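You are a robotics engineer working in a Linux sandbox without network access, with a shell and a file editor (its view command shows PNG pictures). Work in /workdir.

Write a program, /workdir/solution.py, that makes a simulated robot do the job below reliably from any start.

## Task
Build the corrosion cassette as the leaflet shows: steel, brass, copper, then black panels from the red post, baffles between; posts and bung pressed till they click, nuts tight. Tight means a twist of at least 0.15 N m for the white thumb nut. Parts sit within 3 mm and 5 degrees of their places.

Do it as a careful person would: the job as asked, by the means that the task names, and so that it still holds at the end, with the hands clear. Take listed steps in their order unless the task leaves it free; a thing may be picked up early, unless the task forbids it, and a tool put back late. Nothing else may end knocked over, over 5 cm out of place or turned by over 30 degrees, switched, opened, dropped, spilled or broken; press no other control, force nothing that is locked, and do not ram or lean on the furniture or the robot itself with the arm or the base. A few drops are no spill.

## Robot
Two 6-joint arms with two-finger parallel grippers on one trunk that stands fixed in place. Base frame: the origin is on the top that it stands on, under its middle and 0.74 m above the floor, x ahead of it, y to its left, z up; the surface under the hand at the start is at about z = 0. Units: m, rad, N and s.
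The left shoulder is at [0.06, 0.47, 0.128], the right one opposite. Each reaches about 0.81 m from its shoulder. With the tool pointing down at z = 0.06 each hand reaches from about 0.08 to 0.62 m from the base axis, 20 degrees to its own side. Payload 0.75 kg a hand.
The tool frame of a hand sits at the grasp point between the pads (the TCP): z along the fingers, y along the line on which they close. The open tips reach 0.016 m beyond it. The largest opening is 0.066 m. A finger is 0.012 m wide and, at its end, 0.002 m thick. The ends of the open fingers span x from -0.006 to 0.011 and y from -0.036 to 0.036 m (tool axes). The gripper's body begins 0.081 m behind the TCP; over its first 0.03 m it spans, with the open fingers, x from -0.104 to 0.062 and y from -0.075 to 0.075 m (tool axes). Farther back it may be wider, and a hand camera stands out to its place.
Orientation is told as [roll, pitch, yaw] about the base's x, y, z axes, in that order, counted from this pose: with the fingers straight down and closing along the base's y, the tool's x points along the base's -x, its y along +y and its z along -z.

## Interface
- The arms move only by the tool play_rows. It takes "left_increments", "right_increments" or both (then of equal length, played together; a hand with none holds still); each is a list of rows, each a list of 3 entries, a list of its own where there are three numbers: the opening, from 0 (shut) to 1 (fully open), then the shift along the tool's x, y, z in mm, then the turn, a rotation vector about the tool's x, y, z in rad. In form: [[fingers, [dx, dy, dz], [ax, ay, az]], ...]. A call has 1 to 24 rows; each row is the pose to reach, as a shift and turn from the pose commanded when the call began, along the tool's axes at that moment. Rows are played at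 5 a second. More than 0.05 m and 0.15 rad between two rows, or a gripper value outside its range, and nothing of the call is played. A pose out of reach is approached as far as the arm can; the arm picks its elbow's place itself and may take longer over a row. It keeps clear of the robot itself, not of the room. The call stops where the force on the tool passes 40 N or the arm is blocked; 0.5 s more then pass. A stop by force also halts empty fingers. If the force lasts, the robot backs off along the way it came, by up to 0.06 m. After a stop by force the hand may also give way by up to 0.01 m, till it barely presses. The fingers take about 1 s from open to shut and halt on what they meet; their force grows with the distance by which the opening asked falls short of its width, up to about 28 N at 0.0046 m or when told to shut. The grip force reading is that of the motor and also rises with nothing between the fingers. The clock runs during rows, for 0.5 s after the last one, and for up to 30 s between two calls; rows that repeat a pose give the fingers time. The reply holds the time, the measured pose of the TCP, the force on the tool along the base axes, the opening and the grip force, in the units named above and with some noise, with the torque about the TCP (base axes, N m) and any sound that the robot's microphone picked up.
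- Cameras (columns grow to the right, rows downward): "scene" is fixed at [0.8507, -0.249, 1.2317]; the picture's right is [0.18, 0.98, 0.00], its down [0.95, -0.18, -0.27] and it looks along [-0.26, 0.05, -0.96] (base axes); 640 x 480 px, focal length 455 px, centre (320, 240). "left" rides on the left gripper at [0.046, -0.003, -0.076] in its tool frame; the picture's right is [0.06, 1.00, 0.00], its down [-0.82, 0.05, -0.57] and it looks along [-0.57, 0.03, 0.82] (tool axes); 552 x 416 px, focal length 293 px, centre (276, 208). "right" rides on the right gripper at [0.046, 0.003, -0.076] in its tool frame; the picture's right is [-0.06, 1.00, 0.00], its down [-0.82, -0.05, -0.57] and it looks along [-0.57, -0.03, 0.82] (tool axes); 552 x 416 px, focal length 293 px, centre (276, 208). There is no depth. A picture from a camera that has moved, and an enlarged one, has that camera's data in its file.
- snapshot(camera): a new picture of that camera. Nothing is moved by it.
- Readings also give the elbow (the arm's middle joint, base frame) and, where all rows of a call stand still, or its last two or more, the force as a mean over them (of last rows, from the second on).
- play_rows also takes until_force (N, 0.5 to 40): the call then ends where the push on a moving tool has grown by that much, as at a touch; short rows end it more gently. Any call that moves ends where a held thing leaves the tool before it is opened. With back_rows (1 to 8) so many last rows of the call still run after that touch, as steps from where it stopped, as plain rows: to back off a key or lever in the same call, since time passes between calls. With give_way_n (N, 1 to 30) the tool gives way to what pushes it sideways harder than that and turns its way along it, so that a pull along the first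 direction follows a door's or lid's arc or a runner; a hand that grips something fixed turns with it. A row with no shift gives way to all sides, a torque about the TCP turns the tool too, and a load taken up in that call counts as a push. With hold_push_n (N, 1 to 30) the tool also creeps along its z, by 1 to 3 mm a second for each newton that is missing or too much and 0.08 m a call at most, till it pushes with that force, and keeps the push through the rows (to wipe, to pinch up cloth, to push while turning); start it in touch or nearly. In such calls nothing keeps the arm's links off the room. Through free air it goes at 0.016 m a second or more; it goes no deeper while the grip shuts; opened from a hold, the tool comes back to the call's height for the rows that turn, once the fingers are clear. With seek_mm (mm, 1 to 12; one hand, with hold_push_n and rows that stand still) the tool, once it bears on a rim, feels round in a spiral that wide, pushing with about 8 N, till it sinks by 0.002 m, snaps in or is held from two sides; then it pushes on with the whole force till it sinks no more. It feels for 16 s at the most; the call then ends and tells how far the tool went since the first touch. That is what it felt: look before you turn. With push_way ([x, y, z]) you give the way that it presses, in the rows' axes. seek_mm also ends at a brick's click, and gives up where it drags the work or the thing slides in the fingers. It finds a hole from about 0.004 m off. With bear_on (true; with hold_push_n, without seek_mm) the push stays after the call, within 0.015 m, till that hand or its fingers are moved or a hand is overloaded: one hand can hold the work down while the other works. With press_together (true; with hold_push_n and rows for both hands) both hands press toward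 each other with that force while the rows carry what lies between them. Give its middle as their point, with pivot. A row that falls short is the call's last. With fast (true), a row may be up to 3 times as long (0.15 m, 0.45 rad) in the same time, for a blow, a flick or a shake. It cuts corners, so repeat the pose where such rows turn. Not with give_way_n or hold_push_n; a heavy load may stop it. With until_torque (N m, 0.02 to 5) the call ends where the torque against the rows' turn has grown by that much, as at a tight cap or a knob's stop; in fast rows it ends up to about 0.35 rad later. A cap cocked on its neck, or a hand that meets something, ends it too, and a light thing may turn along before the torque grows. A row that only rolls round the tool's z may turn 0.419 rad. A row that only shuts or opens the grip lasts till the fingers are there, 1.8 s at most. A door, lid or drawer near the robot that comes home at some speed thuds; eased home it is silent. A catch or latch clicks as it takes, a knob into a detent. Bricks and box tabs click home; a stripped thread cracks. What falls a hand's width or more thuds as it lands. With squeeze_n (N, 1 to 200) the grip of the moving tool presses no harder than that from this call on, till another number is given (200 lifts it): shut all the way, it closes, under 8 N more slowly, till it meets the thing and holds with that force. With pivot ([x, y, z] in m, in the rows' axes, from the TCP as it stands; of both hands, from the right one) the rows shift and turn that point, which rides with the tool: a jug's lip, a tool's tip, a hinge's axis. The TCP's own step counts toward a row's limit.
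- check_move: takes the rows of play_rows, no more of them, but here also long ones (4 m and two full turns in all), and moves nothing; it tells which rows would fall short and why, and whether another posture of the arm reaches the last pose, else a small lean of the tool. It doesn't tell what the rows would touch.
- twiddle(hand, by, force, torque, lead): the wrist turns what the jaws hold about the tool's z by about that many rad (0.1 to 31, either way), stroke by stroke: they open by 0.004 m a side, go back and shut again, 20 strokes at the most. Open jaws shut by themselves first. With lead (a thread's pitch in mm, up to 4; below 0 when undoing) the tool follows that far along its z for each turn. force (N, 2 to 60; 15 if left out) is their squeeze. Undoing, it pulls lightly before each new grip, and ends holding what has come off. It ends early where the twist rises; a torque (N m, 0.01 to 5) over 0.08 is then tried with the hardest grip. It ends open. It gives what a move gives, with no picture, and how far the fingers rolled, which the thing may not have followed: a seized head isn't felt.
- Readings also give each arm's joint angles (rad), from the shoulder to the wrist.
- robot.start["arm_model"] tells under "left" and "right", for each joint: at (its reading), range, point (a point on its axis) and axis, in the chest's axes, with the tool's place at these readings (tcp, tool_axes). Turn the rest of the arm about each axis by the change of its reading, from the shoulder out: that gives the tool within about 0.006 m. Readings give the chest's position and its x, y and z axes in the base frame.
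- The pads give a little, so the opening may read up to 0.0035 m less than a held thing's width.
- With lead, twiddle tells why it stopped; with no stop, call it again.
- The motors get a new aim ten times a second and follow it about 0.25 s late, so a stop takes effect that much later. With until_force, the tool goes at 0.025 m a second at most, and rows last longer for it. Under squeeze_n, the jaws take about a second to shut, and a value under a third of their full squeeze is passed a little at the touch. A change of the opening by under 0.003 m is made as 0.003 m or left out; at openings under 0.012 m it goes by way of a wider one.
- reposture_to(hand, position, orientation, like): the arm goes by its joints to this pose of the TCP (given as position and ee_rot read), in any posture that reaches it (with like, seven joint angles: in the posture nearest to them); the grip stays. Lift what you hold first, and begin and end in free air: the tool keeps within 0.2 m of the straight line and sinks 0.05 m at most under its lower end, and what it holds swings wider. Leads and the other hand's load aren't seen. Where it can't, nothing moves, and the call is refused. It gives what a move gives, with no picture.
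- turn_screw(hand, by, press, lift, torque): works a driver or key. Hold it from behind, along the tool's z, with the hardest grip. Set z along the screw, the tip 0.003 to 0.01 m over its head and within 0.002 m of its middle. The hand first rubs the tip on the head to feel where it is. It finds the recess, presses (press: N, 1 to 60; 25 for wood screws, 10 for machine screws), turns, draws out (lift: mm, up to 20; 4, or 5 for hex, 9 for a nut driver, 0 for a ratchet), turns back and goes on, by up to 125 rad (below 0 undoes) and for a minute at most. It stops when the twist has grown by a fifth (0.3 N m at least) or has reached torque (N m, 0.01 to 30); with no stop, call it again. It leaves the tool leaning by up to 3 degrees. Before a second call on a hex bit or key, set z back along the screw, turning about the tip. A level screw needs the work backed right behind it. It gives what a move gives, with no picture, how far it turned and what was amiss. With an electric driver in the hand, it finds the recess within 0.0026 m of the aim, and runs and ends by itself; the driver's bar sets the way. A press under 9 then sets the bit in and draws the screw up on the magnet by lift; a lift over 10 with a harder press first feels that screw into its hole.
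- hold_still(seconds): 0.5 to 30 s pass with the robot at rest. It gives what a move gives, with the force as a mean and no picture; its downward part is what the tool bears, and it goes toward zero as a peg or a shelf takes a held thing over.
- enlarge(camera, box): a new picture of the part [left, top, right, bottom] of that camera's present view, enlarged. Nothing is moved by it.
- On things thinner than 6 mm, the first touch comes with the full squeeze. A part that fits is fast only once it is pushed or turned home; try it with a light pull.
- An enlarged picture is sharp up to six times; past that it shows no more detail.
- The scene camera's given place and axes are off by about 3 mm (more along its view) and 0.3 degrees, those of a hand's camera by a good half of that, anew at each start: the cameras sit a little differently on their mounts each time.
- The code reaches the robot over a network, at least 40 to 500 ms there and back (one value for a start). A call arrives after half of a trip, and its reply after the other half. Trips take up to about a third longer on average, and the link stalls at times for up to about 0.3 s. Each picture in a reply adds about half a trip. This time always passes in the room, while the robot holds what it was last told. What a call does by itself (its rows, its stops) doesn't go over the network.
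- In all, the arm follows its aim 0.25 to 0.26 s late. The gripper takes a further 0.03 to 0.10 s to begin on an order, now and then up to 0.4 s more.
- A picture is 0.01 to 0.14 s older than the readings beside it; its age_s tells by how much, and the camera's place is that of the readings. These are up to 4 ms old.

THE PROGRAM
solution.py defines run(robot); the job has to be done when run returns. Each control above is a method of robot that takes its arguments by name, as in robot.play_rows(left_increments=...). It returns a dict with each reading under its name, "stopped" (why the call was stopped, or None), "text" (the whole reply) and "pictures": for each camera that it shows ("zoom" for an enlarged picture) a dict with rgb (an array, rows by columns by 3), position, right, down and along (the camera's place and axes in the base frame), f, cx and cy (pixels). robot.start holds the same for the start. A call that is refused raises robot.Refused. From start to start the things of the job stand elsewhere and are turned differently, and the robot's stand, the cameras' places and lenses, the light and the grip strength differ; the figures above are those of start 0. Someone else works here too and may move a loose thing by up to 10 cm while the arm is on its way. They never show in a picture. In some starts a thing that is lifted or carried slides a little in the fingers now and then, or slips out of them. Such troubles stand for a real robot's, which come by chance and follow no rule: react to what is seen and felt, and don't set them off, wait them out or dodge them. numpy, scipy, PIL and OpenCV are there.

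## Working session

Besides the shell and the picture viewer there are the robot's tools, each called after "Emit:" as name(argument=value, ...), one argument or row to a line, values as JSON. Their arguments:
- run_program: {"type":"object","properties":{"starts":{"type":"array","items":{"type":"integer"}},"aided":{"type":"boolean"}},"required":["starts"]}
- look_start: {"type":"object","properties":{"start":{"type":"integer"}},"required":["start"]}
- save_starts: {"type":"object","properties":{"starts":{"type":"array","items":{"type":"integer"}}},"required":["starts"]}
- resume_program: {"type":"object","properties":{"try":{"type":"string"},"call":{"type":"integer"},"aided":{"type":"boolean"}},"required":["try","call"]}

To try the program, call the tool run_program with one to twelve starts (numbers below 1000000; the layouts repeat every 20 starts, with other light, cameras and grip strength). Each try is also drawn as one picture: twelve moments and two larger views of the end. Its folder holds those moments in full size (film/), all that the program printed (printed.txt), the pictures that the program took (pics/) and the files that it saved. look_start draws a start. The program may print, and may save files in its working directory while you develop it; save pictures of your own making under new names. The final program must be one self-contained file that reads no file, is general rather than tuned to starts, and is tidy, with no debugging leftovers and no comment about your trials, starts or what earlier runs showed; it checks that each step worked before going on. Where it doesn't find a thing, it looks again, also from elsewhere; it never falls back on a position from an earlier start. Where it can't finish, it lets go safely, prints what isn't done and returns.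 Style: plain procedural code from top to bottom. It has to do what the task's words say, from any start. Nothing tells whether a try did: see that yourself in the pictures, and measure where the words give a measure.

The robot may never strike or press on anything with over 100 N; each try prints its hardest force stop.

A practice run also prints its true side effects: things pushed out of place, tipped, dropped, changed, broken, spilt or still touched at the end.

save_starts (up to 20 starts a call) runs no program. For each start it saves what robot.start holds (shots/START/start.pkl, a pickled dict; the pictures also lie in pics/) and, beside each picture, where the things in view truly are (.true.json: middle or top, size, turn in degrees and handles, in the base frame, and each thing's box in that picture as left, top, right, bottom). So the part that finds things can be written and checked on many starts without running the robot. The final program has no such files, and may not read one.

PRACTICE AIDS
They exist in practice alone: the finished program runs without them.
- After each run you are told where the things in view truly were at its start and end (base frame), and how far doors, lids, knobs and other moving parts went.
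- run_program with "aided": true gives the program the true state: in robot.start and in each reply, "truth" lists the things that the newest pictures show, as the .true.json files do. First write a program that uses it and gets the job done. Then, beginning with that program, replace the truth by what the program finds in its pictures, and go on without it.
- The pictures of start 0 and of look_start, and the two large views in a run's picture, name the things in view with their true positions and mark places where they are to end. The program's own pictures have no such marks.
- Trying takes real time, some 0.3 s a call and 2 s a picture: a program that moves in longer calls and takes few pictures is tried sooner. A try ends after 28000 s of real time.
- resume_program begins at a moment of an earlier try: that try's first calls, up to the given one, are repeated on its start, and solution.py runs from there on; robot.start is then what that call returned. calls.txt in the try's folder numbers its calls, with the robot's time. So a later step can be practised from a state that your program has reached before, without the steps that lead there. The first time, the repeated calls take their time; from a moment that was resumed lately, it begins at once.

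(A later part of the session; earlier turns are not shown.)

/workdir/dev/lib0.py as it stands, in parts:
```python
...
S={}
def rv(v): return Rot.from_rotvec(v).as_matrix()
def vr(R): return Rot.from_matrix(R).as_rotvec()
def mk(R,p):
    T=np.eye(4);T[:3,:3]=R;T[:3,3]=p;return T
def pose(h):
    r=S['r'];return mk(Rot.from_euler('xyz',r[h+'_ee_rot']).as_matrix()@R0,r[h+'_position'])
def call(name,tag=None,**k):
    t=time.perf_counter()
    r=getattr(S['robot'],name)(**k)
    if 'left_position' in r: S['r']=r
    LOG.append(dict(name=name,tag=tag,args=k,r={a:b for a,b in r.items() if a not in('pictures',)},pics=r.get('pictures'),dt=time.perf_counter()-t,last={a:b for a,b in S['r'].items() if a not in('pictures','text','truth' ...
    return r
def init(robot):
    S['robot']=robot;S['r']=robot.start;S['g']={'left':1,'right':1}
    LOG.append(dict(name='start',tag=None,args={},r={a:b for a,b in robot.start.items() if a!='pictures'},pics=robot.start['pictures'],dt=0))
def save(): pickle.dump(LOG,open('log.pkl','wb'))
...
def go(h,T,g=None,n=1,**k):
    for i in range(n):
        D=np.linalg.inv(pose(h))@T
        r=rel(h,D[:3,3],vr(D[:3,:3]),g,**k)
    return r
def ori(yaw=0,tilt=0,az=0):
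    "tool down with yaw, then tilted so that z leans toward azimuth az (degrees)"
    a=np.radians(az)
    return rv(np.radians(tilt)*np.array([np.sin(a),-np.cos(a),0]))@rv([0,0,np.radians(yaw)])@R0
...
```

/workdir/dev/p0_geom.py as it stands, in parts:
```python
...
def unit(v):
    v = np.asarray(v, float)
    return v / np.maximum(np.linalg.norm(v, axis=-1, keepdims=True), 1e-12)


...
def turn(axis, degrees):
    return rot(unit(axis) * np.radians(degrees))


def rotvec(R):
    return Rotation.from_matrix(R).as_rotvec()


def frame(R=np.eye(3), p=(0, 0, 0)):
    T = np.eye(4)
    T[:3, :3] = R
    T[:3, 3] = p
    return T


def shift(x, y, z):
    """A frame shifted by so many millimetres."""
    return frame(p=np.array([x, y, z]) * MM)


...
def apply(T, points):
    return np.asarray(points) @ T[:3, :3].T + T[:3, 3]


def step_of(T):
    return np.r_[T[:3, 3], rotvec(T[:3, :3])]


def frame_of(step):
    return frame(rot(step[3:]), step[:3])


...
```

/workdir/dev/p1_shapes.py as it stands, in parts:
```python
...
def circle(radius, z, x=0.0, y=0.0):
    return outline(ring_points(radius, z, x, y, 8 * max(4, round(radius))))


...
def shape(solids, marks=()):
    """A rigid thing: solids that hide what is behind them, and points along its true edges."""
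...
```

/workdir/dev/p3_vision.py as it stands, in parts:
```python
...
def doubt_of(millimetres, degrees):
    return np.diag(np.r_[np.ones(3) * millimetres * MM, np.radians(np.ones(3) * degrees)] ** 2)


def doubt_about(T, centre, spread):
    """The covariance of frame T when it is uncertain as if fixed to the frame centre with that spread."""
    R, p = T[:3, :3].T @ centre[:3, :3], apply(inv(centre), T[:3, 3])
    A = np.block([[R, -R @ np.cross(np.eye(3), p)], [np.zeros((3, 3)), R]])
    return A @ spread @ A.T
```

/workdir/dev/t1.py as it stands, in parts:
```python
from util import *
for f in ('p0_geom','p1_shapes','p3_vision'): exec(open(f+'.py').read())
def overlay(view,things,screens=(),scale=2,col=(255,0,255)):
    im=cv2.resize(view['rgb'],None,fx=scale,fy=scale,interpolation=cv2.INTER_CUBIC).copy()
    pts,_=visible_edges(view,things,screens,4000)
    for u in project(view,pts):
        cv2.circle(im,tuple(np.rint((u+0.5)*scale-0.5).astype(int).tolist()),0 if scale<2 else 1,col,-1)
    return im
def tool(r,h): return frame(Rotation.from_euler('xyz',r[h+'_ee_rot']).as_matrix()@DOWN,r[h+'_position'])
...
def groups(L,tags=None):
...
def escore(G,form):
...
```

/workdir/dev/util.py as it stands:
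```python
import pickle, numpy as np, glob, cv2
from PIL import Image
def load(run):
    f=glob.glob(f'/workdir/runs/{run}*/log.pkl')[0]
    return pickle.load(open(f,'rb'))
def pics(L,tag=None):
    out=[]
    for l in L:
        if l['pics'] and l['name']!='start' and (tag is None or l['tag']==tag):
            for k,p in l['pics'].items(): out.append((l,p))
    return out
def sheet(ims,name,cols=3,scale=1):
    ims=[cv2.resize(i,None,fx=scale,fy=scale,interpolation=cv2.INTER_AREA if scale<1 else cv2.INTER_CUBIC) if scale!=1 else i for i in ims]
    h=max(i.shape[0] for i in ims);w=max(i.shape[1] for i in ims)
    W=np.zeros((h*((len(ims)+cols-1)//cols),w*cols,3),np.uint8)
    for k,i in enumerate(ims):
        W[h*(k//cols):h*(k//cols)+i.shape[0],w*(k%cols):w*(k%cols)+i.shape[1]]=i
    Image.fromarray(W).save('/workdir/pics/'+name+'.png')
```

Emit:
run_program(
  starts=[9,12],
  aided=true,
)

```text
start 9: the program ran to its end; ended at 336 s after 202 calls; force stops 0; side effects: none; picture: runs/006_start9/film.png
truly, at the start (base frame, m): cassette base middle [0.483, -0.016, 0.016], turned 90.0 degrees; slotted rail middle [0.515, 0.232, 0.017], turned 180.0 degrees; slotted rail middle [0.515, 0.274, 0.017], turned 180.0 degrees; steel panel middle [0.55, -0.279, 0.036], turned 90.0 degrees; steel panel middle [0.625, -0.321, 0.036], turned 90.0 degrees; white baffle middle [0.475, -0.363, 0.036], turned 90.0 degrees; brass panel middle [0.625, -0.237, 0.036], turned 90.0 degrees; brass panel middle [0.475, -0.321, 0.036], turned 90.0 degrees; white baffle middle [0.55, -0.363, 0.036], turned 90.0 degrees; copper panel middle [0.625, -0.363, 0.036], turned 90.0 degrees; copper panel middle [0.55, -0.237, 0.036], turned 90.0 degrees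; white baffle middle [0.475, -0.279, 0.036], turned 90.0 degrees; anodised panel middle [0.625, -0.279, 0.036], turned 90.0 degrees; anodised panel middle [0.55, -0.321, 0.036], turned 90.0 degrees; keeper bar middle [0.516, 0.32, 0.02], turned 180.0 degrees; purple lot tag middle [0.398, -0.27, 0.027], turned 90.0 degrees
truly, at the end (base frame, m): cassette base middle [0.483, -0.016, 0.016], turned 90.0 degrees; slotted rail middle [0.515, 0.232, 0.017], turned 180.0 degrees; slotted rail middle [0.515, 0.274, 0.017], turned 180.0 degrees; steel panel middle [0.55, -0.279, 0.036], turned 90.0 degrees; steel panel middle [0.625, -0.321, 0.036], turned 90.0 degrees; white baffle middle [0.475, -0.363, 0.036], turned 90.0 degrees; brass panel middle [0.625, -0.237, 0.036], turned 90.0 degrees; brass panel middle [0.475, -0.321, 0.036], turned 90.0 degrees; white baffle middle [0.55, -0.363, 0.036], turned 90.0 degrees; copper panel middle [0.625, -0.363, 0.036], turned 90.0 degrees; copper panel middle [0.55, -0.237, 0.036], turned 90.0 degrees; white baffle middle [0.475, -0.279, 0.036], turned 90.0 degrees; anodised panel middle [0.625, -0.279, 0.036], turned 90.0 degrees; anodised panel middle [0.55, -0.321, 0.036], turned 90.0 degrees; keeper bar middle [0.516, 0.32, 0.02], turned 180.0 degrees; purple lot tag middle [0.398, -0.27, 0.027], turned 90.0 degrees

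start 12: the program ran to its end; ended at 339 s after 202 calls; force stops 0; side effects: none; picture: runs/006_start12/film.png
truly, at the start (base frame, m): cassette base middle [0.515, 0.011, 0.016], turned 109.0 degrees; slotted rail middle [0.515, 0.232, 0.017], turned 180.0 degrees; slotted rail middle [0.515, 0.274, 0.017], turned 180.0 degrees; steel panel middle [0.543, -0.288, 0.036], turned 92.0 degrees; steel panel middle [0.62, -0.328, 0.036], turned 92.0 degrees; white baffle middle [0.471, -0.375, 0.036], turned 92.0 degrees; brass panel middle [0.617, -0.244, 0.036], turned 92.0 degrees; brass panel middle [0.47, -0.333, 0.036], turned 92.0 degrees; white baffle middle [0.546, -0.372, 0.036], turned 92.0 degrees; copper panel middle [0.621, -0.37, 0.036], turned 92.0 degrees; copper panel middle [0.542, -0.246, 0.036], turned 92.0 degrees; white baffle middle [0.468, -0.291, 0.036], turned 92.0 degrees; anodised panel middle [0.618, -0.286, 0.036], turned 92.0 degrees; anodised panel middle [0.545, -0.33, 0.036], turned 92.0 degrees; keeper bar middle [0.516, 0.32, 0.02], turned 180.0 degrees; purple lot tag middle [0.391, -0.285, 0.027], turned 92.0 degrees
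truly, at the end (base frame, m): cassette base middle [0.515, 0.011, 0.016], turned 109.0 degrees; slotted rail middle [0.515, 0.232, 0.017], turned 180.0 degrees; slotted rail middle [0.515, 0.274, 0.017], turned 180.0 degrees; steel panel middle [0.543, -0.288, 0.036], turned 92.0 degrees; steel panel middle [0.62, -0.328, 0.036], turned 92.0 degrees; white baffle middle [0.471, -0.375, 0.036], turned 92.0 degrees; brass panel middle [0.617, -0.244, 0.036], turned 92.0 degrees; brass panel middle [0.47, -0.333, 0.036], turned 92.0 degrees; white baffle middle [0.546, -0.372, 0.036], turned 92.0 degrees; copper panel middle [0.621, -0.37, 0.036], turned 92.0 degrees; copper panel middle [0.542, -0.246, 0.036], turned 92.0 degrees; white baffle middle [0.468, -0.291, 0.036], turned 92.0 degrees; anodised panel middle [0.618, -0.286, 0.036], turned 92.0 degrees; anodised panel middle [0.545, -0.33, 0.036], turned 92.0 degrees; keeper bar middle [0.516, 0.32, 0.02], turned 180.0 degrees; purple lot tag middle [0.391, -0.285, 0.027], turned 92.0 degrees
```

```bash
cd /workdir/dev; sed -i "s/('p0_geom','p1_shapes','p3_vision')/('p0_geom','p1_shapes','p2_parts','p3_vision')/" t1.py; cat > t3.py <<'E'
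exec(open('t1.py').read())
import sys
def kin(model,q):
    T=np.eye(4);J=[]
    for k in range(7):
        if k==2: continue
        a=unit(model['axis'][k]);p=np.array(model['point'][k])+[0,0,.128]
        J.append((T[:3,:3]@a,apply(T,p)))
        R=rot(a*(q[k]-model['at'][k]));T=T@frame(R,p-R@p)
    u,_,v=np.linalg.svd(np.array(model['tool_axes']).T)
    T=T@frame(u@v,np.array(model['tcp'])+[0,0,.128])
    return T,np.array([np.r_[np.cross(a,T[:3,3]-p),a] for a,p in J]).T,J
if __name__=='__main__':
  out={}
  for run,B0,R0_ in(('006_start9',frame(turn(Z,90),(0.483,-0.016,0)),frame(turn(Z,90),(.55,-.3,0))),('006_start12',frame(turn(Z,109),(0.515,0.011,0)),frame(turn(Z,92),(.544,-.309,0)))):
    L=load(run);model=L[0]['r']['arm_model']
    F0=frame(np.eye(3),(.516,.32,0))
    objs={'base':([(BASE,np.eye(4))],B0),'rack':([(RACK,np.eye(4))]+[(PANEL,shift(x,y,6)) for x,y in RACK_SLOTS if (x,y)!=(63,75)],R0_),
      'board':([(BOARD,np.eye(4)),(KEEPER,shift(0,0,14)),(RAIL,shift(-1,-46,6)),(RAIL,shift(-1,-88,6))]+[(POST,shift(x,y,20)) for x,y in CUPS],F0)}
    D=[]
    for g in groups(L,['cal','fine']):
        h=g['h'];r=g['r'];v=g['views'][0]
        Tt=tool(r,h);Tk,J,_=kin(model[h],r[h+'_joint angles'])
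        for n,(parts,T0) in objs.items():
            T,cov,sh,cnt=fit([v],parts,T0,doubt_about(T0,v['T'],doubt_of(7,2.5)),g['scr'])
            if cnt>200 and sh>.75: D.append(dict(h=h,n=n,tag=g['tag'],T=T,cov=cov,r=r,Tt=Tt,Tk=Tk,J=J,sh=sh,C=v['T']))
    e=np.array([step_of(inv(d['Tt'])@d['Tk']) for d in D]);print(len(D),'fk vs reading',np.round(e.std(0)*1000,2),np.round(e.mean(0)*1000,2))
    out[run]=(D,objs,model)
  pickle.dump({k:(v[0],{n:o[1] for n,o in v[1].items()},v[2]) for k,v in out.items()},open('cal.pkl','wb'))
E
time python3 t3.py; cat > t4.py <<'E'
exec(open('t3.py').read().split("if __name__")[0])
O=pickle.load(open('cal.pkl','rb'))
def grav(model,q):
    T,J,A=kin(model,q);g=np.array([0,0,-1.])
    sh,el,wr=A[1][1],A[2][1],A[4][1]
    ms=[(1,(sh+el)/2,.8),(2,(el+wr)/2,.75),(5,wr+.1*T[:3,2]-0.012*T[:3,0],.9)]
    return np.array([sum(m*9.81*a@np.cross(c-p,g) for k,c,m in ms if k>=j) for j,(a,p) in enumerate(A)])
for run,(D,objs,model) in O.items():
  for h in('left','right'):
    E=[d for d in D if d['h']==h]
    for d in E: d['g']=grav(model[h],d['r'][h+'_joint angles'])
    for mode in(0,1,2):
        def res(x,raw=False):
            o=[]
            for d in E:
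                dq=x[:6]+(x[6:12]*d['g']*.01 if mode else 0)+(x[12:18]*np.tanh(d['g']/.03)*.01 if mode>1 else 0)
                tw=d['J']@dq;Tt=frame(rot(tw[3:])@d['Tt'][:3,:3],d['Tt'][:3,3]+tw[:3])@frame_of(x[18:24])
                k=dict(base=24,rack=27,board=27)[d['n']];W=objs[d['n']]@frame_of(np.array([x[k],x[k+1],0,0,0,x[k+2]]))
                Tm=W@inv(d['T'])@d['Tt']
                e=step_of(inv(Tt)@Tm)
                o.append(e if raw else e/np.array([.5e-3]*3+[.003]*3))
            if raw: return np.array(o)
            return np.r_[np.concatenate(o),x[:6]/.05,x[6:18]/3,x[18:21]/.002,x[21:24]/.003,x[24:]/np.array([.0005,.0005,.006]*2)]
        r=least_squares(res,np.zeros(30),loss='soft_l1');e=res(r.x,True);x=r.x
        print(run,h,len(E),mode,'mad mm',np.round(np.median(np.abs(e[:,:3]),0)*1480,2),'deg',np.round(np.degrees(np.median(np.abs(e[:,3:]),0))*1.48,2))
        print('   off',np.round(np.degrees(x[:6]),2),'c',np.round(x[6:12],2),'bl',np.round(np.degrees(x[12:18]*.01),2),'mount',np.round(x[18:24]*1000,1))
E
python3 t4.py
```

```text
164 fk vs reading [0.27 0.26 0.32 0.99 1.11 1.01] [ 0.03 -0.   -0.08  0.12  0.24 -0.16]
154 fk vs reading [0.32 0.32 0.34 1.12 0.95 0.98] [-0.01  0.02  0.08  0.09  0.03  0.18]
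006_start9 left 77 0 mad mm [0.53 0.67 1.16] deg [0.23 0.18 0.1 ]
   off [-1.36  0.06 -0.17  3.89  0.68  1.96] c [-0.  0. -0.  0. -0. -0.] bl [ 0.  0. -0.  0.  0. -0.] mount [-1.5 -0.8  0.3 -0.3 -2.3 -0.5]
006_start9 left 77 1 mad mm [0.55 0.67 0.98] deg [0.23 0.16 0.1 ]
   off [-1.37  0.5   0.38  3.88  0.66  1.96] c [ 0.   -0.08 -0.27 -0.67 -0.2   3.1 ] bl [ 0. -0. -0. -0. -0.  0.] mount [-1.4 -0.8 -0.3  0.  -2.1 -0.1]
006_start9 left 77 2 mad mm [0.58 0.71 1.02] deg [0.23 0.15 0.1 ]
   off [-1.37  0.36  0.25  3.9   0.62  1.96] c [ 0.   -0.08 -0.25 -0.32 -0.26 -0.08] bl [ 0.    0.13  0.09 -0.04  0.06  0.12] mount [-1.4 -0.8 -0.2  0.1 -2.1 -0.1]
006_start9 right 87 0 mad mm [0.61 0.5  1.85] deg [0.22 0.27 0.19]
   off [-0.52  0.19 -0.24  1.45  1.58 -1.38] c [-0. -0.  0. -0. -0.  0.] bl [ 0.  0. -0.  0. -0.  0.] mount [ 1.5 -0.8 -4.5 -0.2 -1.  -0.1]
006_start9 right 87 1 mad mm [0.56 0.51 1.8 ] deg [0.24 0.28 0.18]
   off [-0.52  0.37 -0.17  1.45  1.61 -1.38] c [ 0.   -0.03 -0.03 -0.37 -0.56 -1.19] bl [-0. -0.  0. -0. -0. -0.] mount [ 1.6 -0.8 -4.9 -0.4 -1.  -0.2]
006_start9 right 87 2 mad mm [0.57 0.51 1.81] deg [0.24 0.27 0.17]
   off [-0.52  0.27 -0.14  1.44  1.61 -1.39] c [-0.   -0.03 -0.02 -0.49 -0.57  0.04] bl [-0.    0.1  -0.05  0.02 -0.   -0.05] mount [ 1.5 -0.8 -4.9 -0.4 -1.1 -0.2]
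006_start12 left 81 0 mad mm [0.97 1.   2.05] deg [0.37 0.51 0.18]
   off [ 0.92 -0.86  1.17 -1.35 -2.5   0.93] c [-0. -0.  0. -0. -0. -0.] bl [ 0. -0. -0.  0.  0.  0.] mount [ 0.5 -1.   0.5 -2.2  2.2 -0.2]
006_start12 left 81 1 mad mm [0.94 0.97 1.68] deg [0.37 0.49 0.16]
   off [ 0.96 -2.05  4.31 -1.35 -2.66  1.05] c [-0.    0.25 -1.34  1.14  2.06  2.39] bl [-0. -0. -0.  0.  0.  0.] mount [ 0.2 -1.1  1.3 -2.8  1.4  0.1]
006_start12 left 81 2 mad mm [0.97 0.91 1.73] deg [0.36 0.49 0.16]
   off [ 0.97 -1.56  3.39 -1.37 -2.57  1.06] c [ 0.    0.25 -1.31  0.57  2.45  2.23] bl [-0.   -0.52  0.89  0.09 -0.15  0.02] mount [ 0.1 -1.   1.3 -3.2  1.5  0.1]
006_start12 right 73 0 mad mm [0.48 0.5  2.32] deg [0.25 0.4  0.11]
   off [ 1.2   0.41 -0.26 -3.24  1.21 -4.38] c [-0.  0. -0.  0. -0.  0.] bl [-0.  0.  0.  0.  0. -0.] mount [ 1.5  0.  -4.1  5.7 -1.1 -0.1]
006_start12 right 73 1 mad mm [0.44 0.56 2.21] deg [0.24 0.42 0.11]
   off [ 1.2   0.31  0.58 -3.25  1.17 -4.39] c [ 0.    0.02 -0.31 -0.08 -0.6   1.14] bl [-0.  0.  0. -0.  0. -0.] mount [ 1.6  0.1 -4.6  5.3 -1.   0. ]
006_start12 right 73 2 mad mm [0.43 0.57 2.2 ] deg [0.24 0.42 0.11]
   off [ 1.21  0.21  0.51 -3.24  1.2  -4.38] c [-0.    0.02 -0.35 -0.19 -0.5   0.87] bl [ 0.    0.07  0.18  0.02 -0.05  0.01] mount [ 1.6  0.  -4.6  5.4 -1.   0. ]
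real	0m36.586s
user	1m10.420s
sys	0m1.435s
```

```bash
cd /workdir/dev; cat >> t4.py <<'E'
        if mode==0:
            for n in objs:
              for tag in('cal','fine'):
                m=np.array([d['n']==n and d['tag']==tag for d in E])
                if m.any(): print('      ',n,tag,m.sum(),'med',np.round(np.median(e[m],0)*([1000]*3+[57.3]*3),2),'sd',np.round(np.median(np.abs(e[m]-np.median(e[m],0)),0)*1.48*([1000]*3+[57.3]*3),2))
E
sed -i 's/for mode in(0,1,2)/for mode in(0,)/' t4.py; python3 t4.py; python3 - <<'E'
exec(open('t3.py').read().split("if __name__")[0])
O=pickle.load(open('cal.pkl','rb'))
D,objs,model=O['006_start9']
L=load('006_start9');G=groups(L,['cal'])
ims=[]
P={'base':[(BASE,np.eye(4))],'rack':[(RACK,np.eye(4))]+[(PANEL,shift(x,y,6)) for x,y in RACK_SLOTS if (x,y)!=(63,75)],'board':[(BOARD,np.eye(4)),(KEEPER,shift(0,0,14)),(RAIL,shift(-1,-46,6)),(RAIL,shift(-1,-88,6))]+[(POST,shift(x,y,20)) for x,y in CUPS]}
for n,ks in(('rack',(1,6)),('board',(2,7))):
  E=[d for d in D if d['n']==n and d['tag']=='cal']
  for k in ks:
    d=E[k];g=[g for g in G if g['r']['time_s']==d['r']['time_s']][0]
    ims.append(overlay(g['views'][0],[(f,d['T']@l) for f,l in P[n]],g['scr'],2,(255,255,0)))
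sheet(ims,'a',2,.7)
E
```

```text
006_start9 left 77 0 mad mm [0.53 0.67 1.16] deg [0.23 0.18 0.1 ]
   off [-1.36  0.06 -0.17  3.89  0.68  1.96] c [-0.  0. -0.  0. -0. -0.] bl [ 0.  0. -0.  0.  0. -0.] mount [-1.5 -0.8  0.3 -0.3 -2.3 -0.5]
       base cal 22 med [ 0.08 -0.32 -0.75 -0.13 -0.02  0.07] sd [0.58 1.04 0.95 0.26 0.13 0.08]
       base fine 15 med [-0.08 -0.11 -0.45 -0.16  0.08 -0.03] sd [0.29 0.47 0.31 0.21 0.17 0.06]
       rack cal 10 med [ 0.36  0.13 -0.02  0.18 -0.25  0.06] sd [1.35 1.49 0.69 0.19 0.28 0.26]
       board cal 16 med [ 0.2   0.25  1.05  0.08  0.09 -0.02] sd [1.52 1.29 1.51 0.24 0.35 0.12]
       board fine 14 med [-0.14  0.21  1.07  0.09  0.   -0.06] sd [0.25 0.25 0.28 0.05 0.08 0.04]
006_start9 right 87 0 mad mm [0.61 0.5  1.85] deg [0.22 0.27 0.19]
   off [-0.52  0.19 -0.24  1.45  1.58 -1.38] c [-0. -0.  0. -0. -0.  0.] bl [ 0.  0. -0.  0. -0.  0.] mount [ 1.5 -0.8 -4.5 -0.2 -1.  -0.1]
       base cal 24 med [ 0.46 -0.2  -0.65 -0.14  0.01 -0.11] sd [1.   1.12 0.99 0.31 0.33 0.18]
       base fine 15 med [-0.21  0.33 -1.    0.27  0.38  0.09] sd [0.3  1.01 0.71 0.19 0.14 0.11]
       rack cal 20 med [ 0.02  0.09  1.42  0.02 -0.14  0.01] sd [0.57 0.19 0.37 0.17 0.15 0.11]
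       rack fine 15 med [ 0.05 -0.22  1.25 -0.13 -0.1  -0.14] sd [0.11 0.2  0.3  0.07 0.04 0.02]
       board cal 13 med [ 0.08 -0.09 -0.82  0.07 -0.09  0.3 ] sd [2.09 1.37 2.   0.1  0.35 0.19]
006_start12 left 81 0 mad mm [0.97 1.   2.05] deg [0.37 0.51 0.18]
   off [ 0.92 -0.86  1.17 -1.35 -2.5   0.93] c [-0. -0.  0. -0. -0. -0.] bl [ 0. -0. -0.  0.  0.  0.] mount [ 0.5 -1.   0.5 -2.2  2.2 -0.2]
       base cal 23 med [-0.62  0.25 -0.31 -0.1   0.15  0.05] sd [1.54 1.5  1.55 0.31 0.29 0.18]
       base fine 15 med [-0.42 -0.53 -0.98 -0.72  0.48  0.05] sd [0.48 0.5  0.38 0.13 0.18 0.02]
       rack cal 12 med [ 1.95  0.51 -0.22 -0.   -0.2   0.19] sd [2.11 2.01 1.03 0.2  0.1  0.19]
       board cal 16 med [-0.28  0.49  0.7   0.12 -0.08 -0.12] sd [1.   1.08 2.5  0.18 0.4  0.19]
       board fine 15 med [ 0.38 -0.14  2.67  0.23 -0.43 -0.11] sd [0.11 0.14 0.28 0.14 0.08 0.04]
006_start12 right 73 0 mad mm [0.48 0.5  2.32] deg [0.25 0.4  0.11]
   off [ 1.2   0.41 -0.26 -3.24  1.21 -4.38] c [-0.  0. -0.  0. -0.  0.] bl [-0.  0.  0.  0.  0. -0.] mount [ 1.5  0.  -4.1  5.7 -1.1 -0.1]
       base cal 25 med [ 0.14 -0.27 -0.55 -0.04  0.09 -0.05] sd [0.63 0.94 1.47 0.39 0.27 0.11]
       base fine 15 med [-0.01 -0.12 -5.01  0.24  0.77  0.04] sd [0.56 0.63 0.95 0.13 0.13 0.07]
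       rack cal 17 med [-0.17  0.12  0.63  0.01 -0.17  0.06] sd [0.23 0.45 0.84 0.16 0.13 0.04]
       rack fine 15 med [ 0.23 -0.02  1.79 -0.08 -0.22 -0.06] sd [0.41 0.19 0.42 0.05 0.09 0.06]
       board cal 1 med [ 3.84  3.46 -3.98  0.84  0.05  0.63] sd [0. 0. 0. 0. 0. 0.]
```

View /workdir/pics/a.png

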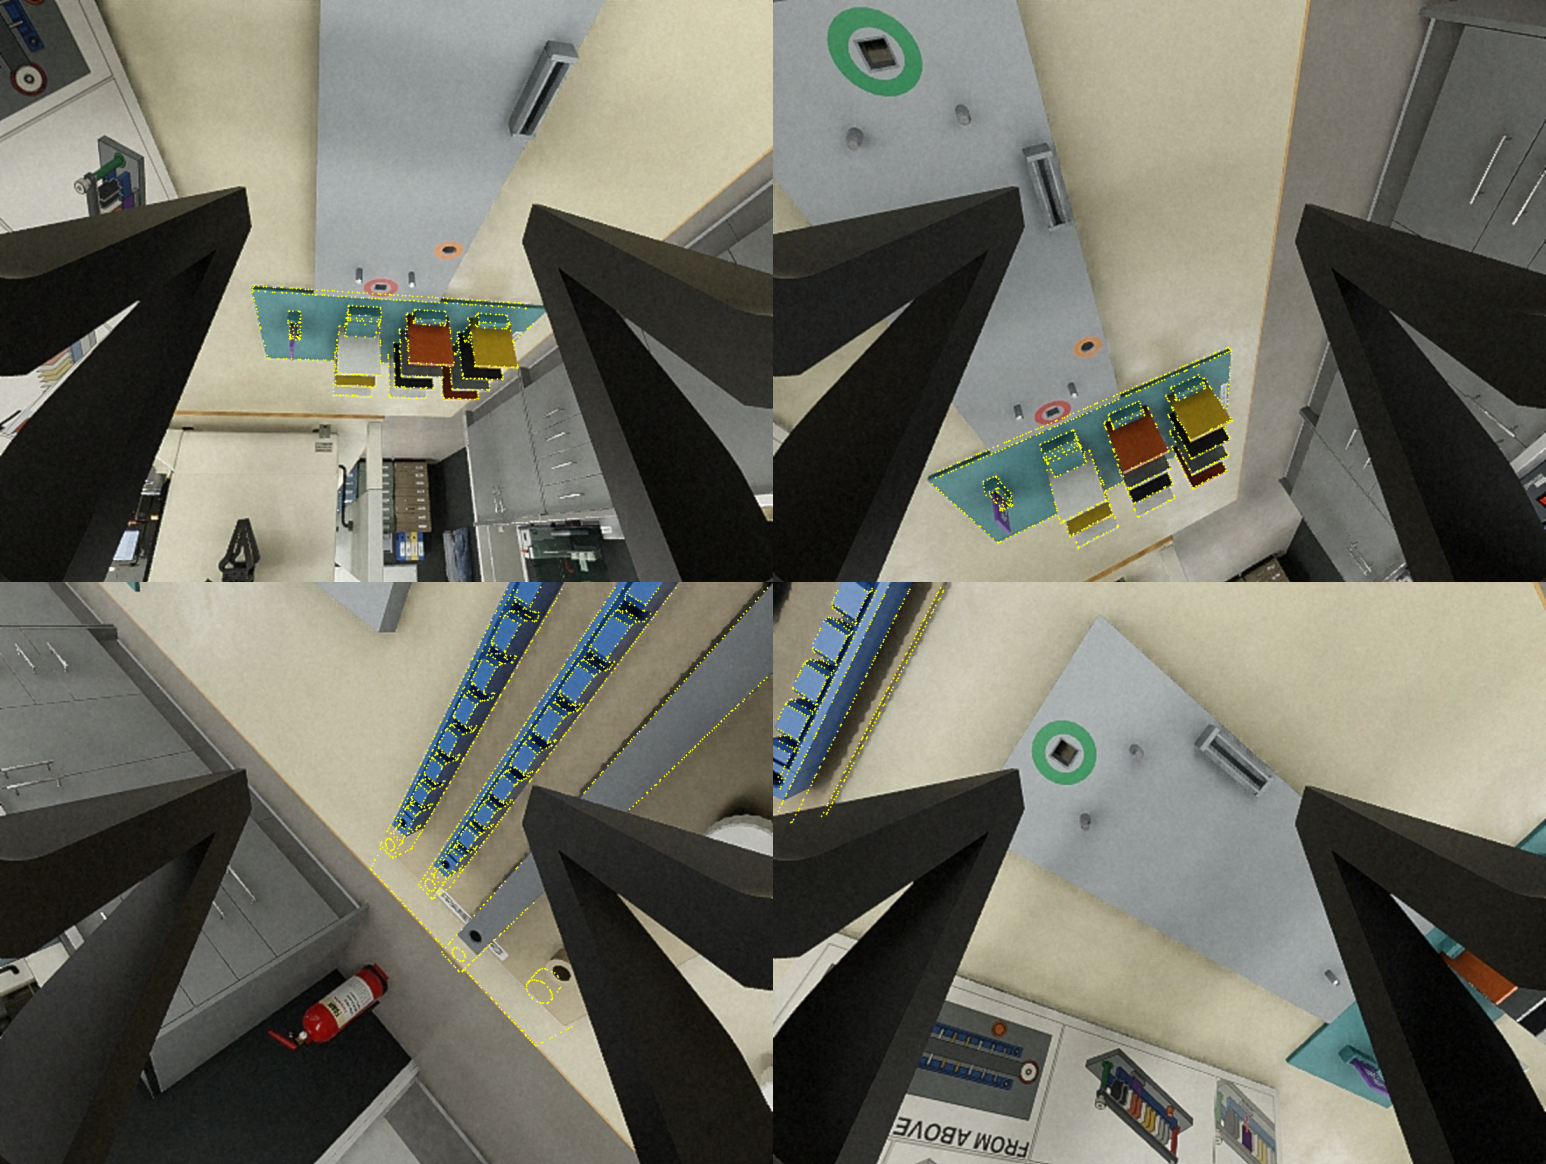

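```bash
cd /workdir/dev; cat > t5.py <<'E'
exec(open('t3.py').read().split("if __name__")[0])
O=pickle.load(open('cal.pkl','rb'))
D,objs,model=O['006_start9']
L=load('006_start9');G=[]
for g in groups(L,['cal']):
    d=[d for d in D if d['n']=='base' and d['r']['time_s']==g['r']['time_s'] and d['sh']>.85]
    if d: g['T']=d[0]['T'];G.append(g)
for zb in np.arange(-3,5,1.):
    f=shape([box(-170,170,-64,64,zb,18)])
    print(zb,round(escore(G,f)),end='; ')
print()
exec(open('t4.py').read().split("for run,(D")[0])
for run,(D,objs,model) in O.items():
  for h in('left','right'):
    E=[d for d in D if d['h']==h and d['sh']>.8]
    for d in E:
        d['g']=grav(model[h],d['r'][h+'_joint angles'])
        c=doubt_about(d['Tt'],d['T'],d['cov'])+doubt_of(.3,.08);d['W']=np.linalg.cholesky(np.linalg.inv(c)).T
    for mode in(0,1):
        def res(x,raw=False):
            o=[]
            for d in E:
                dq=x[:6]+(x[6:12]*d['g']*.01 if mode else 0)
                tw=d['J']@dq;Tt=frame(rot(tw[3:])@d['Tt'][:3,:3],d['Tt'][:3,3]+tw[:3])@frame_of(x[18:24])
                k=dict(base=24,rack=27,board=30)[d['n']];W=objs[d['n']]@frame_of(np.array([x[k],x[k+1],x[12+(k-24)//3]*.001,0,0,x[k+2]]))
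                e=step_of(inv(Tt)@W@inv(d['T'])@d['Tt'])
                o.append(e if raw else d['W']@e)
            if raw: return np.array(o)
            return np.r_[np.concatenate(o),x[:6]/.05,x[6:18]/3,x[18:21]/.002,x[21:24]/.003,x[24:]/np.array([.0005,.0005,.006]*3)]
        r=least_squares(res,np.zeros(33),loss='soft_l1');r=least_squares(res,r.x,loss='cauchy',f_scale=2);e=res(r.x,True);x=r.x
        print(run,h,len(E),mode,'cost',round(r.cost),'mad mm',np.round(np.median(np.abs(e[:,:3]),0)*1480,2),'deg',np.round(np.degrees(np.median(np.abs(e[:,3:]),0))*1.48,2))
        print('   off',np.round(np.degrees(x[:6]),2),'c',np.round(x[6:12],2),'dz',np.round(x[12:15],1),'mount',np.round(x[18:24]*1000,1),np.round(x[24:]*1000,1))
E
python3 t5.py
```

```text
-3.0 4133; -2.0 4192; -1.0 4308; 0.0 4555; 1.0 4789; 2.0 4717; 3.0 4443; 4.0 4106; 
006_start9 left 74 0 cost 201 mad mm [0.55 0.87 0.72] deg [0.25 0.16 0.09]
   off [-1.44 -0.17  0.02  3.94  0.66  1.76] c [ 0.  0.  0. -0. -0.  0.] dz [-0.5 -2.1  0.4] mount [-1.9 -0.6  1.8  0.7 -2.3 -0.8] [-0.2  0.3  9.8 -0.6 -1.1  5.6 -1.7  0.1  5.5]
006_start9 left 74 1 cost 184 mad mm [0.45 0.76 0.76] deg [0.28 0.15 0.09]
   off [-1.44  0.37  0.48  3.92  0.82  1.77] c [-0.   -0.07 -0.34 -0.41 -0.53  0.72] dz [ 0.8 -0.3  1.7] mount [-1.7 -0.5  0.1  1.1 -2.8 -0.2] [-0.3 -0.   9.  -0.9 -1.5  4.7 -1.1 -0.   4.6]
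006_start9 right 82 0 cost 173 mad mm [0.81 0.66 0.55] deg [0.17 0.22 0.14]
   off [-0.68 -0.07 -0.06  1.44  1.58 -1.34] c [ 0.  0. -0. -0.  0.  0.] dz [ 0.1  1.  -1.2] mount [ 1.5 -0.8 -3.2 -1.2 -1.3 -0.3] [-0.7  2.4 -1.8 -1.2  4.3 -7.3 -0.1  0.6  0. ]
006_start9 right 82 1 cost 165 mad mm [0.78 0.68 0.52] deg [0.2  0.19 0.13]
   off [-0.67  0.15  0.64  1.44  1.62 -1.33] c [-0.   -0.03 -0.38 -0.04  0.15 -0.89] dz [ 0.4  1.2 -0.5] mount [ 1.6 -0.8 -3.7 -1.3 -1.6 -0.5] [-0.4  2.2 -1.6 -0.9  4.  -7.  -0.   0.7  0.1]
006_start12 left 79 0 cost 169 mad mm [1.19 0.8  1.24] deg [0.25 0.35 0.09]
   off [ 0.53  0.4  -0.62 -1.38 -2.25  0.43] c [-0.  0. -0. -0. -0. -0.] dz [-0.2 -1.3  0.9] mount [-1.   0.9  1.5  1.7  1.9  0.1] [ -3.2 -10.2   0.4  -1.9  -9.8   0.3  11.2   0.3  -2.2]
006_start12 left 79 1 cost 168 mad mm [1.15 0.79 1.28] deg [0.25 0.33 0.09]
   off [ 0.53  0.47 -0.69 -1.38 -2.2   0.42] c [-0.   -0.01  0.01  0.01 -0.21 -0.7 ] dz [-0.  -1.   1.1] mount [-0.9  0.9  1.3  1.7  1.7 -0. ] [ -3.2 -10.3   0.5  -1.8  -9.9   0.4  11.2   0.3  -2.2]
006_start12 right 61 0 cost 152 mad mm [0.55 0.78 1.65] deg [0.33 0.35 0.11]
   off [ 1.13  0.37 -0.17 -3.21  1.01 -4.51] c [-0.  0. -0. -0.  0.  0.] dz [-1.6 -1.5 -0. ] mount [ 1.2  0.  -2.1  3.8 -1.   0.1] [ 0.1  3.6  6.8 -1.4  3.   2.8  0.   0.   0. ]
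006_start12 right 61 1 cost 149 mad mm [0.51 0.78 1.56] deg [0.32 0.34 0.1 ]
   off [ 1.12  0.5  -0.47 -3.19  1.05 -4.52] c [-0.   -0.02  0.11  0.37 -0.03  0.81] dz [-2.2 -2.1  0. ] mount [ 1.1  0.  -1.6  4.  -1.4  0.1] [ 0.1  3.3  6.7 -1.4  2.8  2.7  0.   0.   0. ]
```

```bash
cd /workdir/dev
cat > t6.py <<'E'
exec(open('t3.py').read().split("if __name__")[0])
exec('def grav'+open('t4.py').read().split("for run,(D")[0].split('def grav')[1])
np.set_printoptions(linewidth=200,suppress=True,precision=2)
def ikn(model,T,q):
    q=np.array(q,float)
    for i in range(8):
        K,J,_=kin(model,q);e=np.r_[T[:3,3]-K[:3,3],rotvec(T[:3,:3]@K[:3,:3].T)]
        q[[0,1,3,4,5,6]]+=np.linalg.solve(J,e)
    return q[[0,1,3,4,5,6]]
for run in('006_start9','006_start12'):
  L=load(run);model=L[0]['r']['arm_model']
  for h in('left','right'):
    rows=[l for l in L if l['name']=='play_rows' and h+'_increments' in l['args']]
    def sim(x):
        C=tool(L[0]['r'],h)@frame_of(x);o=[]
        for l in rows:
            a=l['args'][h+'_increments'][-1];C=C@frame(rot(a[2]),np.array(a[1])*MM);o.append(C)
        return o
    Tm=[tool(l['r'],h) for l in rows]
    r=least_squares(lambda x:np.concatenate([step_of(inv(a)@b)/[.003,.003,.003,.01,.01,.01] for a,b in zip(sim(x),Tm)]),np.zeros(6),loss='soft_l1')
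    C=sim(r.x);print(run,h,'start cmd offset',r.x*1000)
    E=[];TA=[];DQ=[];GG=[];qp=None
    for l,c,t in zip(rows,C,Tm):
        q0=l['r'][h+'_joint angles'];qc=ikn(model[h],c,q0);qm=ikn(model[h],t,q0);J=kin(model[h],q0)[1]
        E.append(qc-qm);TA.append(-J.T@np.r_[l['r'][h+'_wrist_force'],l['r'][h+'_wrist_torque']]);DQ.append(qm-(qp if qp is not None else qm));qp=qm;GG.append(grav(model[h],q0))
    E,TA,DQ,GG=map(np.array,(E,TA,DQ,GG));f=np.array([l['tag']=='fine' for l in rows])
    for j in range(6):
        A=np.c_[TA[f,j],np.ones(f.sum())];k=np.linalg.lstsq(A,E[f,j],rcond=None)[0]
        mv=f&(np.abs(DQ[:,j])>.002);B=np.c_[np.sign(DQ[mv,j]),np.ones(mv.sum())];b=np.linalg.lstsq(B,E[mv,j],rcond=None)[0];bt=np.linalg.lstsq(B,TA[mv,j],rcond=None)[0]
        A2=np.c_[TA[~f,j],GG[~f,j],np.sign(DQ[~f,j]),np.ones((~f).sum())];k2=np.linalg.lstsq(A2,E[~f,j],rcond=None)[0]
        print(j,'kp %.0f off %.1f res %.2f mrad | band %.1f mid %.1f sd %.1f (n %d) tau band %.2f mid %.2f'%(1/k[0],k[1]*1e3,np.std(A@k-E[f,j])*1e3,b[0]*1e3,b[1]*1e3,np.std(B@b-E[mv,j])*1e3,mv.sum(),bt[0],bt[1]),'| wide',k2*1e3,'%.1f'%(np.std(A2@k2-E[~f,j])*1e3), 'sdE %.1f'%(E[~f,j].std()*1e3))
E
python3 t6.py
```

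```text
006_start9 left start cmd offset [ 0.59 -0.09  0.98  1.99  6.04  0.64]
0 kp 238 off -0.5 res 2.85 mrad | band 3.3 mid -0.2 sd 1.7 (n 10) tau band 0.28 mid 0.08 | wide [-0.29 -0.   -0.69 -0.11] 3.2 sdE 3.3
1 kp -391 off -0.6 res 8.40 mrad | band 13.8 mid -5.3 sd 1.8 (n 10) tau band -0.40 mid -0.36 | wide [-0.74 -2.14  8.84 11.63] 6.8 sdE 10.2
2 kp 635 off 2.0 res 3.24 mrad | band 4.5 mid 1.9 sd 3.3 (n 21) tau band 2.88 mid -0.49 | wide [  1.24  13.87  -2.76 -52.79] 5.9 sdE 6.7
3 kp 140 off 1.6 res 3.20 mrad | band 2.4 mid 2.2 sd 2.5 (n 17) tau band 0.04 mid 0.05 | wide [ 3.95 10.18  3.03 -0.57] 5.9 sdE 6.3
4 kp -1416 off -0.4 res 3.17 mrad | band 1.6 mid -1.1 sd 2.5 (n 26) tau band -1.39 mid -0.23 | wide [ 0.76 -4.6   1.09 -0.4 ] 5.1 sdE 5.5
5 kp 17 off -0.8 res 3.42 mrad | band 2.8 mid -1.7 sd 2.2 (n 23) tau band 0.02 mid 0.00 | wide [  4.18 -10.54   2.19   0.59] 5.0 sdE 5.4
006_start9 right start cmd offset [-1.57 -0.31 -5.12 25.27  7.35 -1.11]
0 kp 294 off -0.1 res 2.44 mrad | band 2.2 mid 0.2 sd 1.6 (n 13) tau band 0.13 mid 0.01 | wide [ 1.17  0.    0.1  -0.  ] 2.7 sdE 2.8
1 kp -144 off -4.8 res 5.97 mrad | band 11.0 mid -1.4 sd 2.3 (n 7) tau band -0.71 mid -0.50 | wide [ 0.73 -1.66 10.19 11.04] 4.0 sdE 9.3
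2 kp 605 off 0.9 res 3.43 mrad | band 5.6 mid 1.0 sd 4.0 (n 20) tau band 3.49 mid 0.29 | wide [1.03 0.15 0.28 0.84] 7.1 sdE 8.3
3 kp 301 off 1.2 res 3.04 mrad | band 1.8 mid 1.2 sd 2.3 (n 20) tau band 0.04 mid -0.01 | wide [ 6.84  1.99 -1.1  -0.24] 4.5 sdE 4.9
4 kp -954 off -0.7 res 4.21 mrad | band 3.0 mid -1.0 sd 3.8 (n 27) tau band -1.56 mid 0.27 | wide [ 0.52 -7.54  1.8   0.36] 5.6 sdE 6.3
5 kp 23 off -0.7 res 3.87 mrad | band 3.3 mid -0.9 sd 2.5 (n 23) tau band 0.01 mid 0.00 | wide [ -5.01 -31.3    3.16  -0.36] 3.9 sdE 5.0
006_start12 left start cmd offset [-0.02  0.09  2.53  1.2   7.57  0.18]
0 kp 4320 off -0.5 res 2.44 mrad | band 1.9 mid -0.5 sd 1.8 (n 15) tau band -0.01 mid 0.05 | wide [ 0.27 -0.   -0.78 -0.02] 3.6 sdE 3.7
1 kp -557 off -1.8 res 10.05 mrad | band 12.3 mid 0.4 sd 2.2 (n 13) tau band -0.50 mid -0.39 | wide [-3.28 -1.12  8.21  7.53] 7.0 sdE 10.9
2 kp 503 off 0.7 res 2.98 mrad | band 5.2 mid 2.3 sd 3.7 (n 20) tau band 2.58 mid 0.61 | wide [  2.83   2.79  -5.27 -10.7 ] 5.0 sdE 8.4
3 kp 57 off 1.7 res 2.66 mrad | band 2.4 mid 1.3 sd 2.7 (n 25) tau band 0.10 mid -0.01 | wide [ 7.71 -0.7  -0.21 -0.69] 7.2 sdE 7.4
4 kp -685 off -2.0 res 3.44 mrad | band 3.2 mid -1.9 sd 3.4 (n 26) tau band -1.30 mid 0.32 | wide [-0.06  0.72  0.34 -0.69] 4.9 sdE 4.9
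5 kp 167 off -0.6 res 3.38 mrad | band 2.7 mid -0.6 sd 2.5 (n 25) tau band 0.01 mid -0.01 | wide [ 6.55 43.81  1.91  1.  ] 4.9 sdE 5.5
006_start12 right start cmd offset [-0.8   0.53 -5.87 25.92  7.21 -0.8 ]
0 kp 764 off -0.8 res 2.63 mrad | band 3.0 mid -0.4 sd 1.2 (n 13) tau band 0.05 mid 0.02 | wide [0.39 0.   0.39 1.12] 3.0 sdE 3.0
1 kp -134 off -2.9 res 8.44 mrad | band 14.5 mid -3.9 sd 1.3 (n 14) tau band -0.71 mid -0.39 | wide [-2.07 -2.56  9.61 14.04] 6.0 sdE 11.1
2 kp 464 off 1.7 res 3.50 mrad | band 8.0 mid 3.3 sd 3.9 (n 21) tau band 3.80 mid 0.48 | wide [  1.14   3.92  -0.21 -14.72] 5.8 sdE 7.2
3 kp 68 off 1.3 res 3.00 mrad | band 2.1 mid 1.8 sd 2.4 (n 19) tau band 0.08 mid -0.03 | wide [ 3.13  0.44  0.76 -1.31] 4.1 sdE 4.3
4 kp -623 off -1.5 res 3.53 mrad | band 4.8 mid -1.1 sd 2.4 (n 26) tau band -1.89 mid -0.01 | wide [ 0.52 -7.12 -0.31  1.78] 4.6 sdE 4.8
5 kp 44 off -0.6 res 3.98 mrad | band 2.5 mid -0.9 sd 2.6 (n 26) tau band 0.01 mid -0.00 | wide [27.12 25.06  1.79  1.99] 3.9 sdE 4.8
```

```bash
cd /workdir/dev; python3 -c "import matplotlib; print(matplotlib.__version__)"; cat >> t1.py <<'E'
def plot(series,name,w=800,h=220,cols=2):
    "series: list of (title,[arrays])"
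    ims=[]
    for title,ys in series:
        im=np.full((h,w,3),255,np.uint8);lo=min(np.min(y) for y in ys);hi=max(np.max(y) for y in ys)+1e-9
        for y,c in zip(ys,[(255,0,0),(0,0,255),(0,160,0),(0,0,0)]):
            P=np.c_[np.linspace(5,w-5,len(y)),h-5-(np.array(y)-lo)/(hi-lo)*(h-25)].astype(np.int32)
            cv2.polylines(im,[P],False,c,1,cv2.LINE_AA)
            for p in P: cv2.circle(im,tuple(p.tolist()),2,c,-1)
        cv2.putText(im,f'{title} [{lo:.1f},{hi:.1f}]',(5,14),0,.5,(0,0,0));cv2.rectangle(im,(0,0),(w-1,h-1),(0,0,0));ims.append(im)
    sheet(ims,name,cols)
E
cat > e4.py <<'E'
def kin(model,q):
    T=np.eye(4);J=[]
    for k in range(7):
        if k==2: continue
        a=np.array(model['axis'][k]);a/=np.linalg.norm(a);p=np.array(model['point'][k])+[0,0,.128]
        J.append((T[:3,:3]@a,T[:3,:3]@p+T[:3,3]))
        R=rv(a*(q[k]-model['at'][k]));T=T@mk(R,p-R@p)
    u,_,v=np.linalg.svd(np.array(model['tool_axes']).T)
    return T@mk(u@v,np.array(model['tcp'])+[0,0,.128])
def run(robot):
    init(robot)
    try:
        h='left';M=robot.start['arm_model'][h]
        for p,R in(((0.42,0.2,0.12),ori(0)),((0.5,0.02,0.12),ori(0,40,0))):
            go(h,mk(R,p),hold=3)
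            q0=np.array(S['r'][h+'_joint angles']);cur=np.zeros(7)
            def jm(path,tag):
                nonlocal cur
                A=np.linalg.inv(kin(M,q0+cur));rows=[]
                for d in path:
                    D=A@kin(M,q0+d);rows.append([1,(D[:3,3]*1000).tolist(),vr(D[:3,:3]).tolist()])
                cur=path[-1];call('play_rows',tag=(tag,cur.tolist()),left_increments=rows)
            u=np.array([1,2,0,1.5,1,1,1])*.001
            for k in list(range(0,14,2))+list(range(14,-14,-2))+list(range(-14,1,2)):
                jm([u*k]*2,'tri')
            for i in range(3): call('hold_still',tag=('hold',cur.tolist()),seconds=2)
            rng=np.random.default_rng(1)
            b=np.array([3,12,0,7,3,3,3])*.001
            for i in range(16):
                c=rng.normal(size=7)*u*4;c[2]=0
                if i<8: path=[c+b*a*(-1)**k for k,a in enumerate(np.linspace(2.2,0.3,12))]
                else: path=[c+b*a*(-1)**k for k,a in enumerate(np.linspace(1.7,0.4,10)) for _ in range(2)]
                jm(path+[c,c],'dith')
    finally:
        save()
E
cat lib0.py e4.py > ../solution.py
```

```text
Traceback (most recent call last):
  File "<string>", line 1, in <module>
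    import matplotlib; print(matplotlib.__version__)
    ^^^^^^^^^^^^^^^^^
ModuleNotFoundError: No module named 'matplotlib'
```

Emit:
run_program(
  starts=[9],
)

```text
start 9: the program ran to its end; ended at 218 s after 98 calls; force stops 0; side effects: none; picture: runs/007_start9/film.png
truly, at the start (base frame, m): cassette base middle [0.483, -0.016, 0.016], turned 90.0 degrees; slotted rail middle [0.515, 0.232, 0.017], turned 180.0 degrees; slotted rail middle [0.515, 0.274, 0.017], turned 180.0 degrees; steel panel middle [0.55, -0.279, 0.036], turned 90.0 degrees; steel panel middle [0.625, -0.321, 0.036], turned 90.0 degrees; white baffle middle [0.475, -0.363, 0.036], turned 90.0 degrees; brass panel middle [0.625, -0.237, 0.036], turned 90.0 degrees; brass panel middle [0.475, -0.321, 0.036], turned 90.0 degrees; white baffle middle [0.55, -0.363, 0.036], turned 90.0 degrees; copper panel middle [0.625, -0.363, 0.036], turned 90.0 degrees; copper panel middle [0.55, -0.237, 0.036], turned 90.0 degrees; white baffle middle [0.475, -0.279, 0.036], turned 90.0 degrees; anodised panel middle [0.625, -0.279, 0.036], turned 90.0 degrees; anodised panel middle [0.55, -0.321, 0.036], turned 90.0 degrees; keeper bar middle [0.516, 0.32, 0.02], turned 180.0 degrees; purple lot tag middle [0.398, -0.27, 0.027], turned 90.0 degrees
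truly, at the end (base frame, m): cassette base middle [0.483, -0.016, 0.016], turned 90.0 degrees; slotted rail middle [0.515, 0.232, 0.017], turned 180.0 degrees; slotted rail middle [0.515, 0.274, 0.017], turned 180.0 degrees; steel panel middle [0.55, -0.279, 0.036], turned 90.0 degrees; steel panel middle [0.625, -0.321, 0.036], turned 90.0 degrees; white baffle middle [0.475, -0.363, 0.036], turned 90.0 degrees; brass panel middle [0.625, -0.237, 0.036], turned 90.0 degrees; brass panel middle [0.475, -0.321, 0.036], turned 90.0 degrees; white baffle middle [0.55, -0.363, 0.036], turned 90.0 degrees; copper panel middle [0.625, -0.363, 0.036], turned 90.0 degrees; copper panel middle [0.55, -0.237, 0.036], turned 90.0 degrees; white baffle middle [0.475, -0.279, 0.036], turned 90.0 degrees; anodised panel middle [0.625, -0.279, 0.036], turned 90.0 degrees; anodised panel middle [0.55, -0.321, 0.036], turned 90.0 degrees; keeper bar middle [0.516, 0.32, 0.02], turned 180.0 degrees; purple lot tag middle [0.398, -0.27, 0.027], turned 90.0 degrees
```

```bash
cd /workdir/dev; cat > t7.py <<'E'
exec(open('t6.py').read().split("for run in")[0])
L=load('007');model=L[0]['r']['arm_model']['left']
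rows=[l for l in L if isinstance(l['tag'],tuple)]
C=np.array([l['tag'][1] for l in rows])[:,[0,1,3,4,5,6]]*1000
Q=np.array([ikn(model,tool(l['r'],'left'),l['r']['left_joint angles']) for l in rows])*1000
n=len(rows)//2;S=[]
for j in range(6):
    for s in(slice(0,n),slice(n,None)):
        S.append((f'j{j}',[C[s,j],Q[s,j]-(Q[s,j]-C[s,j])[-16:].mean()]))
plot(S,'a')
E
python3 t7.py
```

```text
(no output)
```

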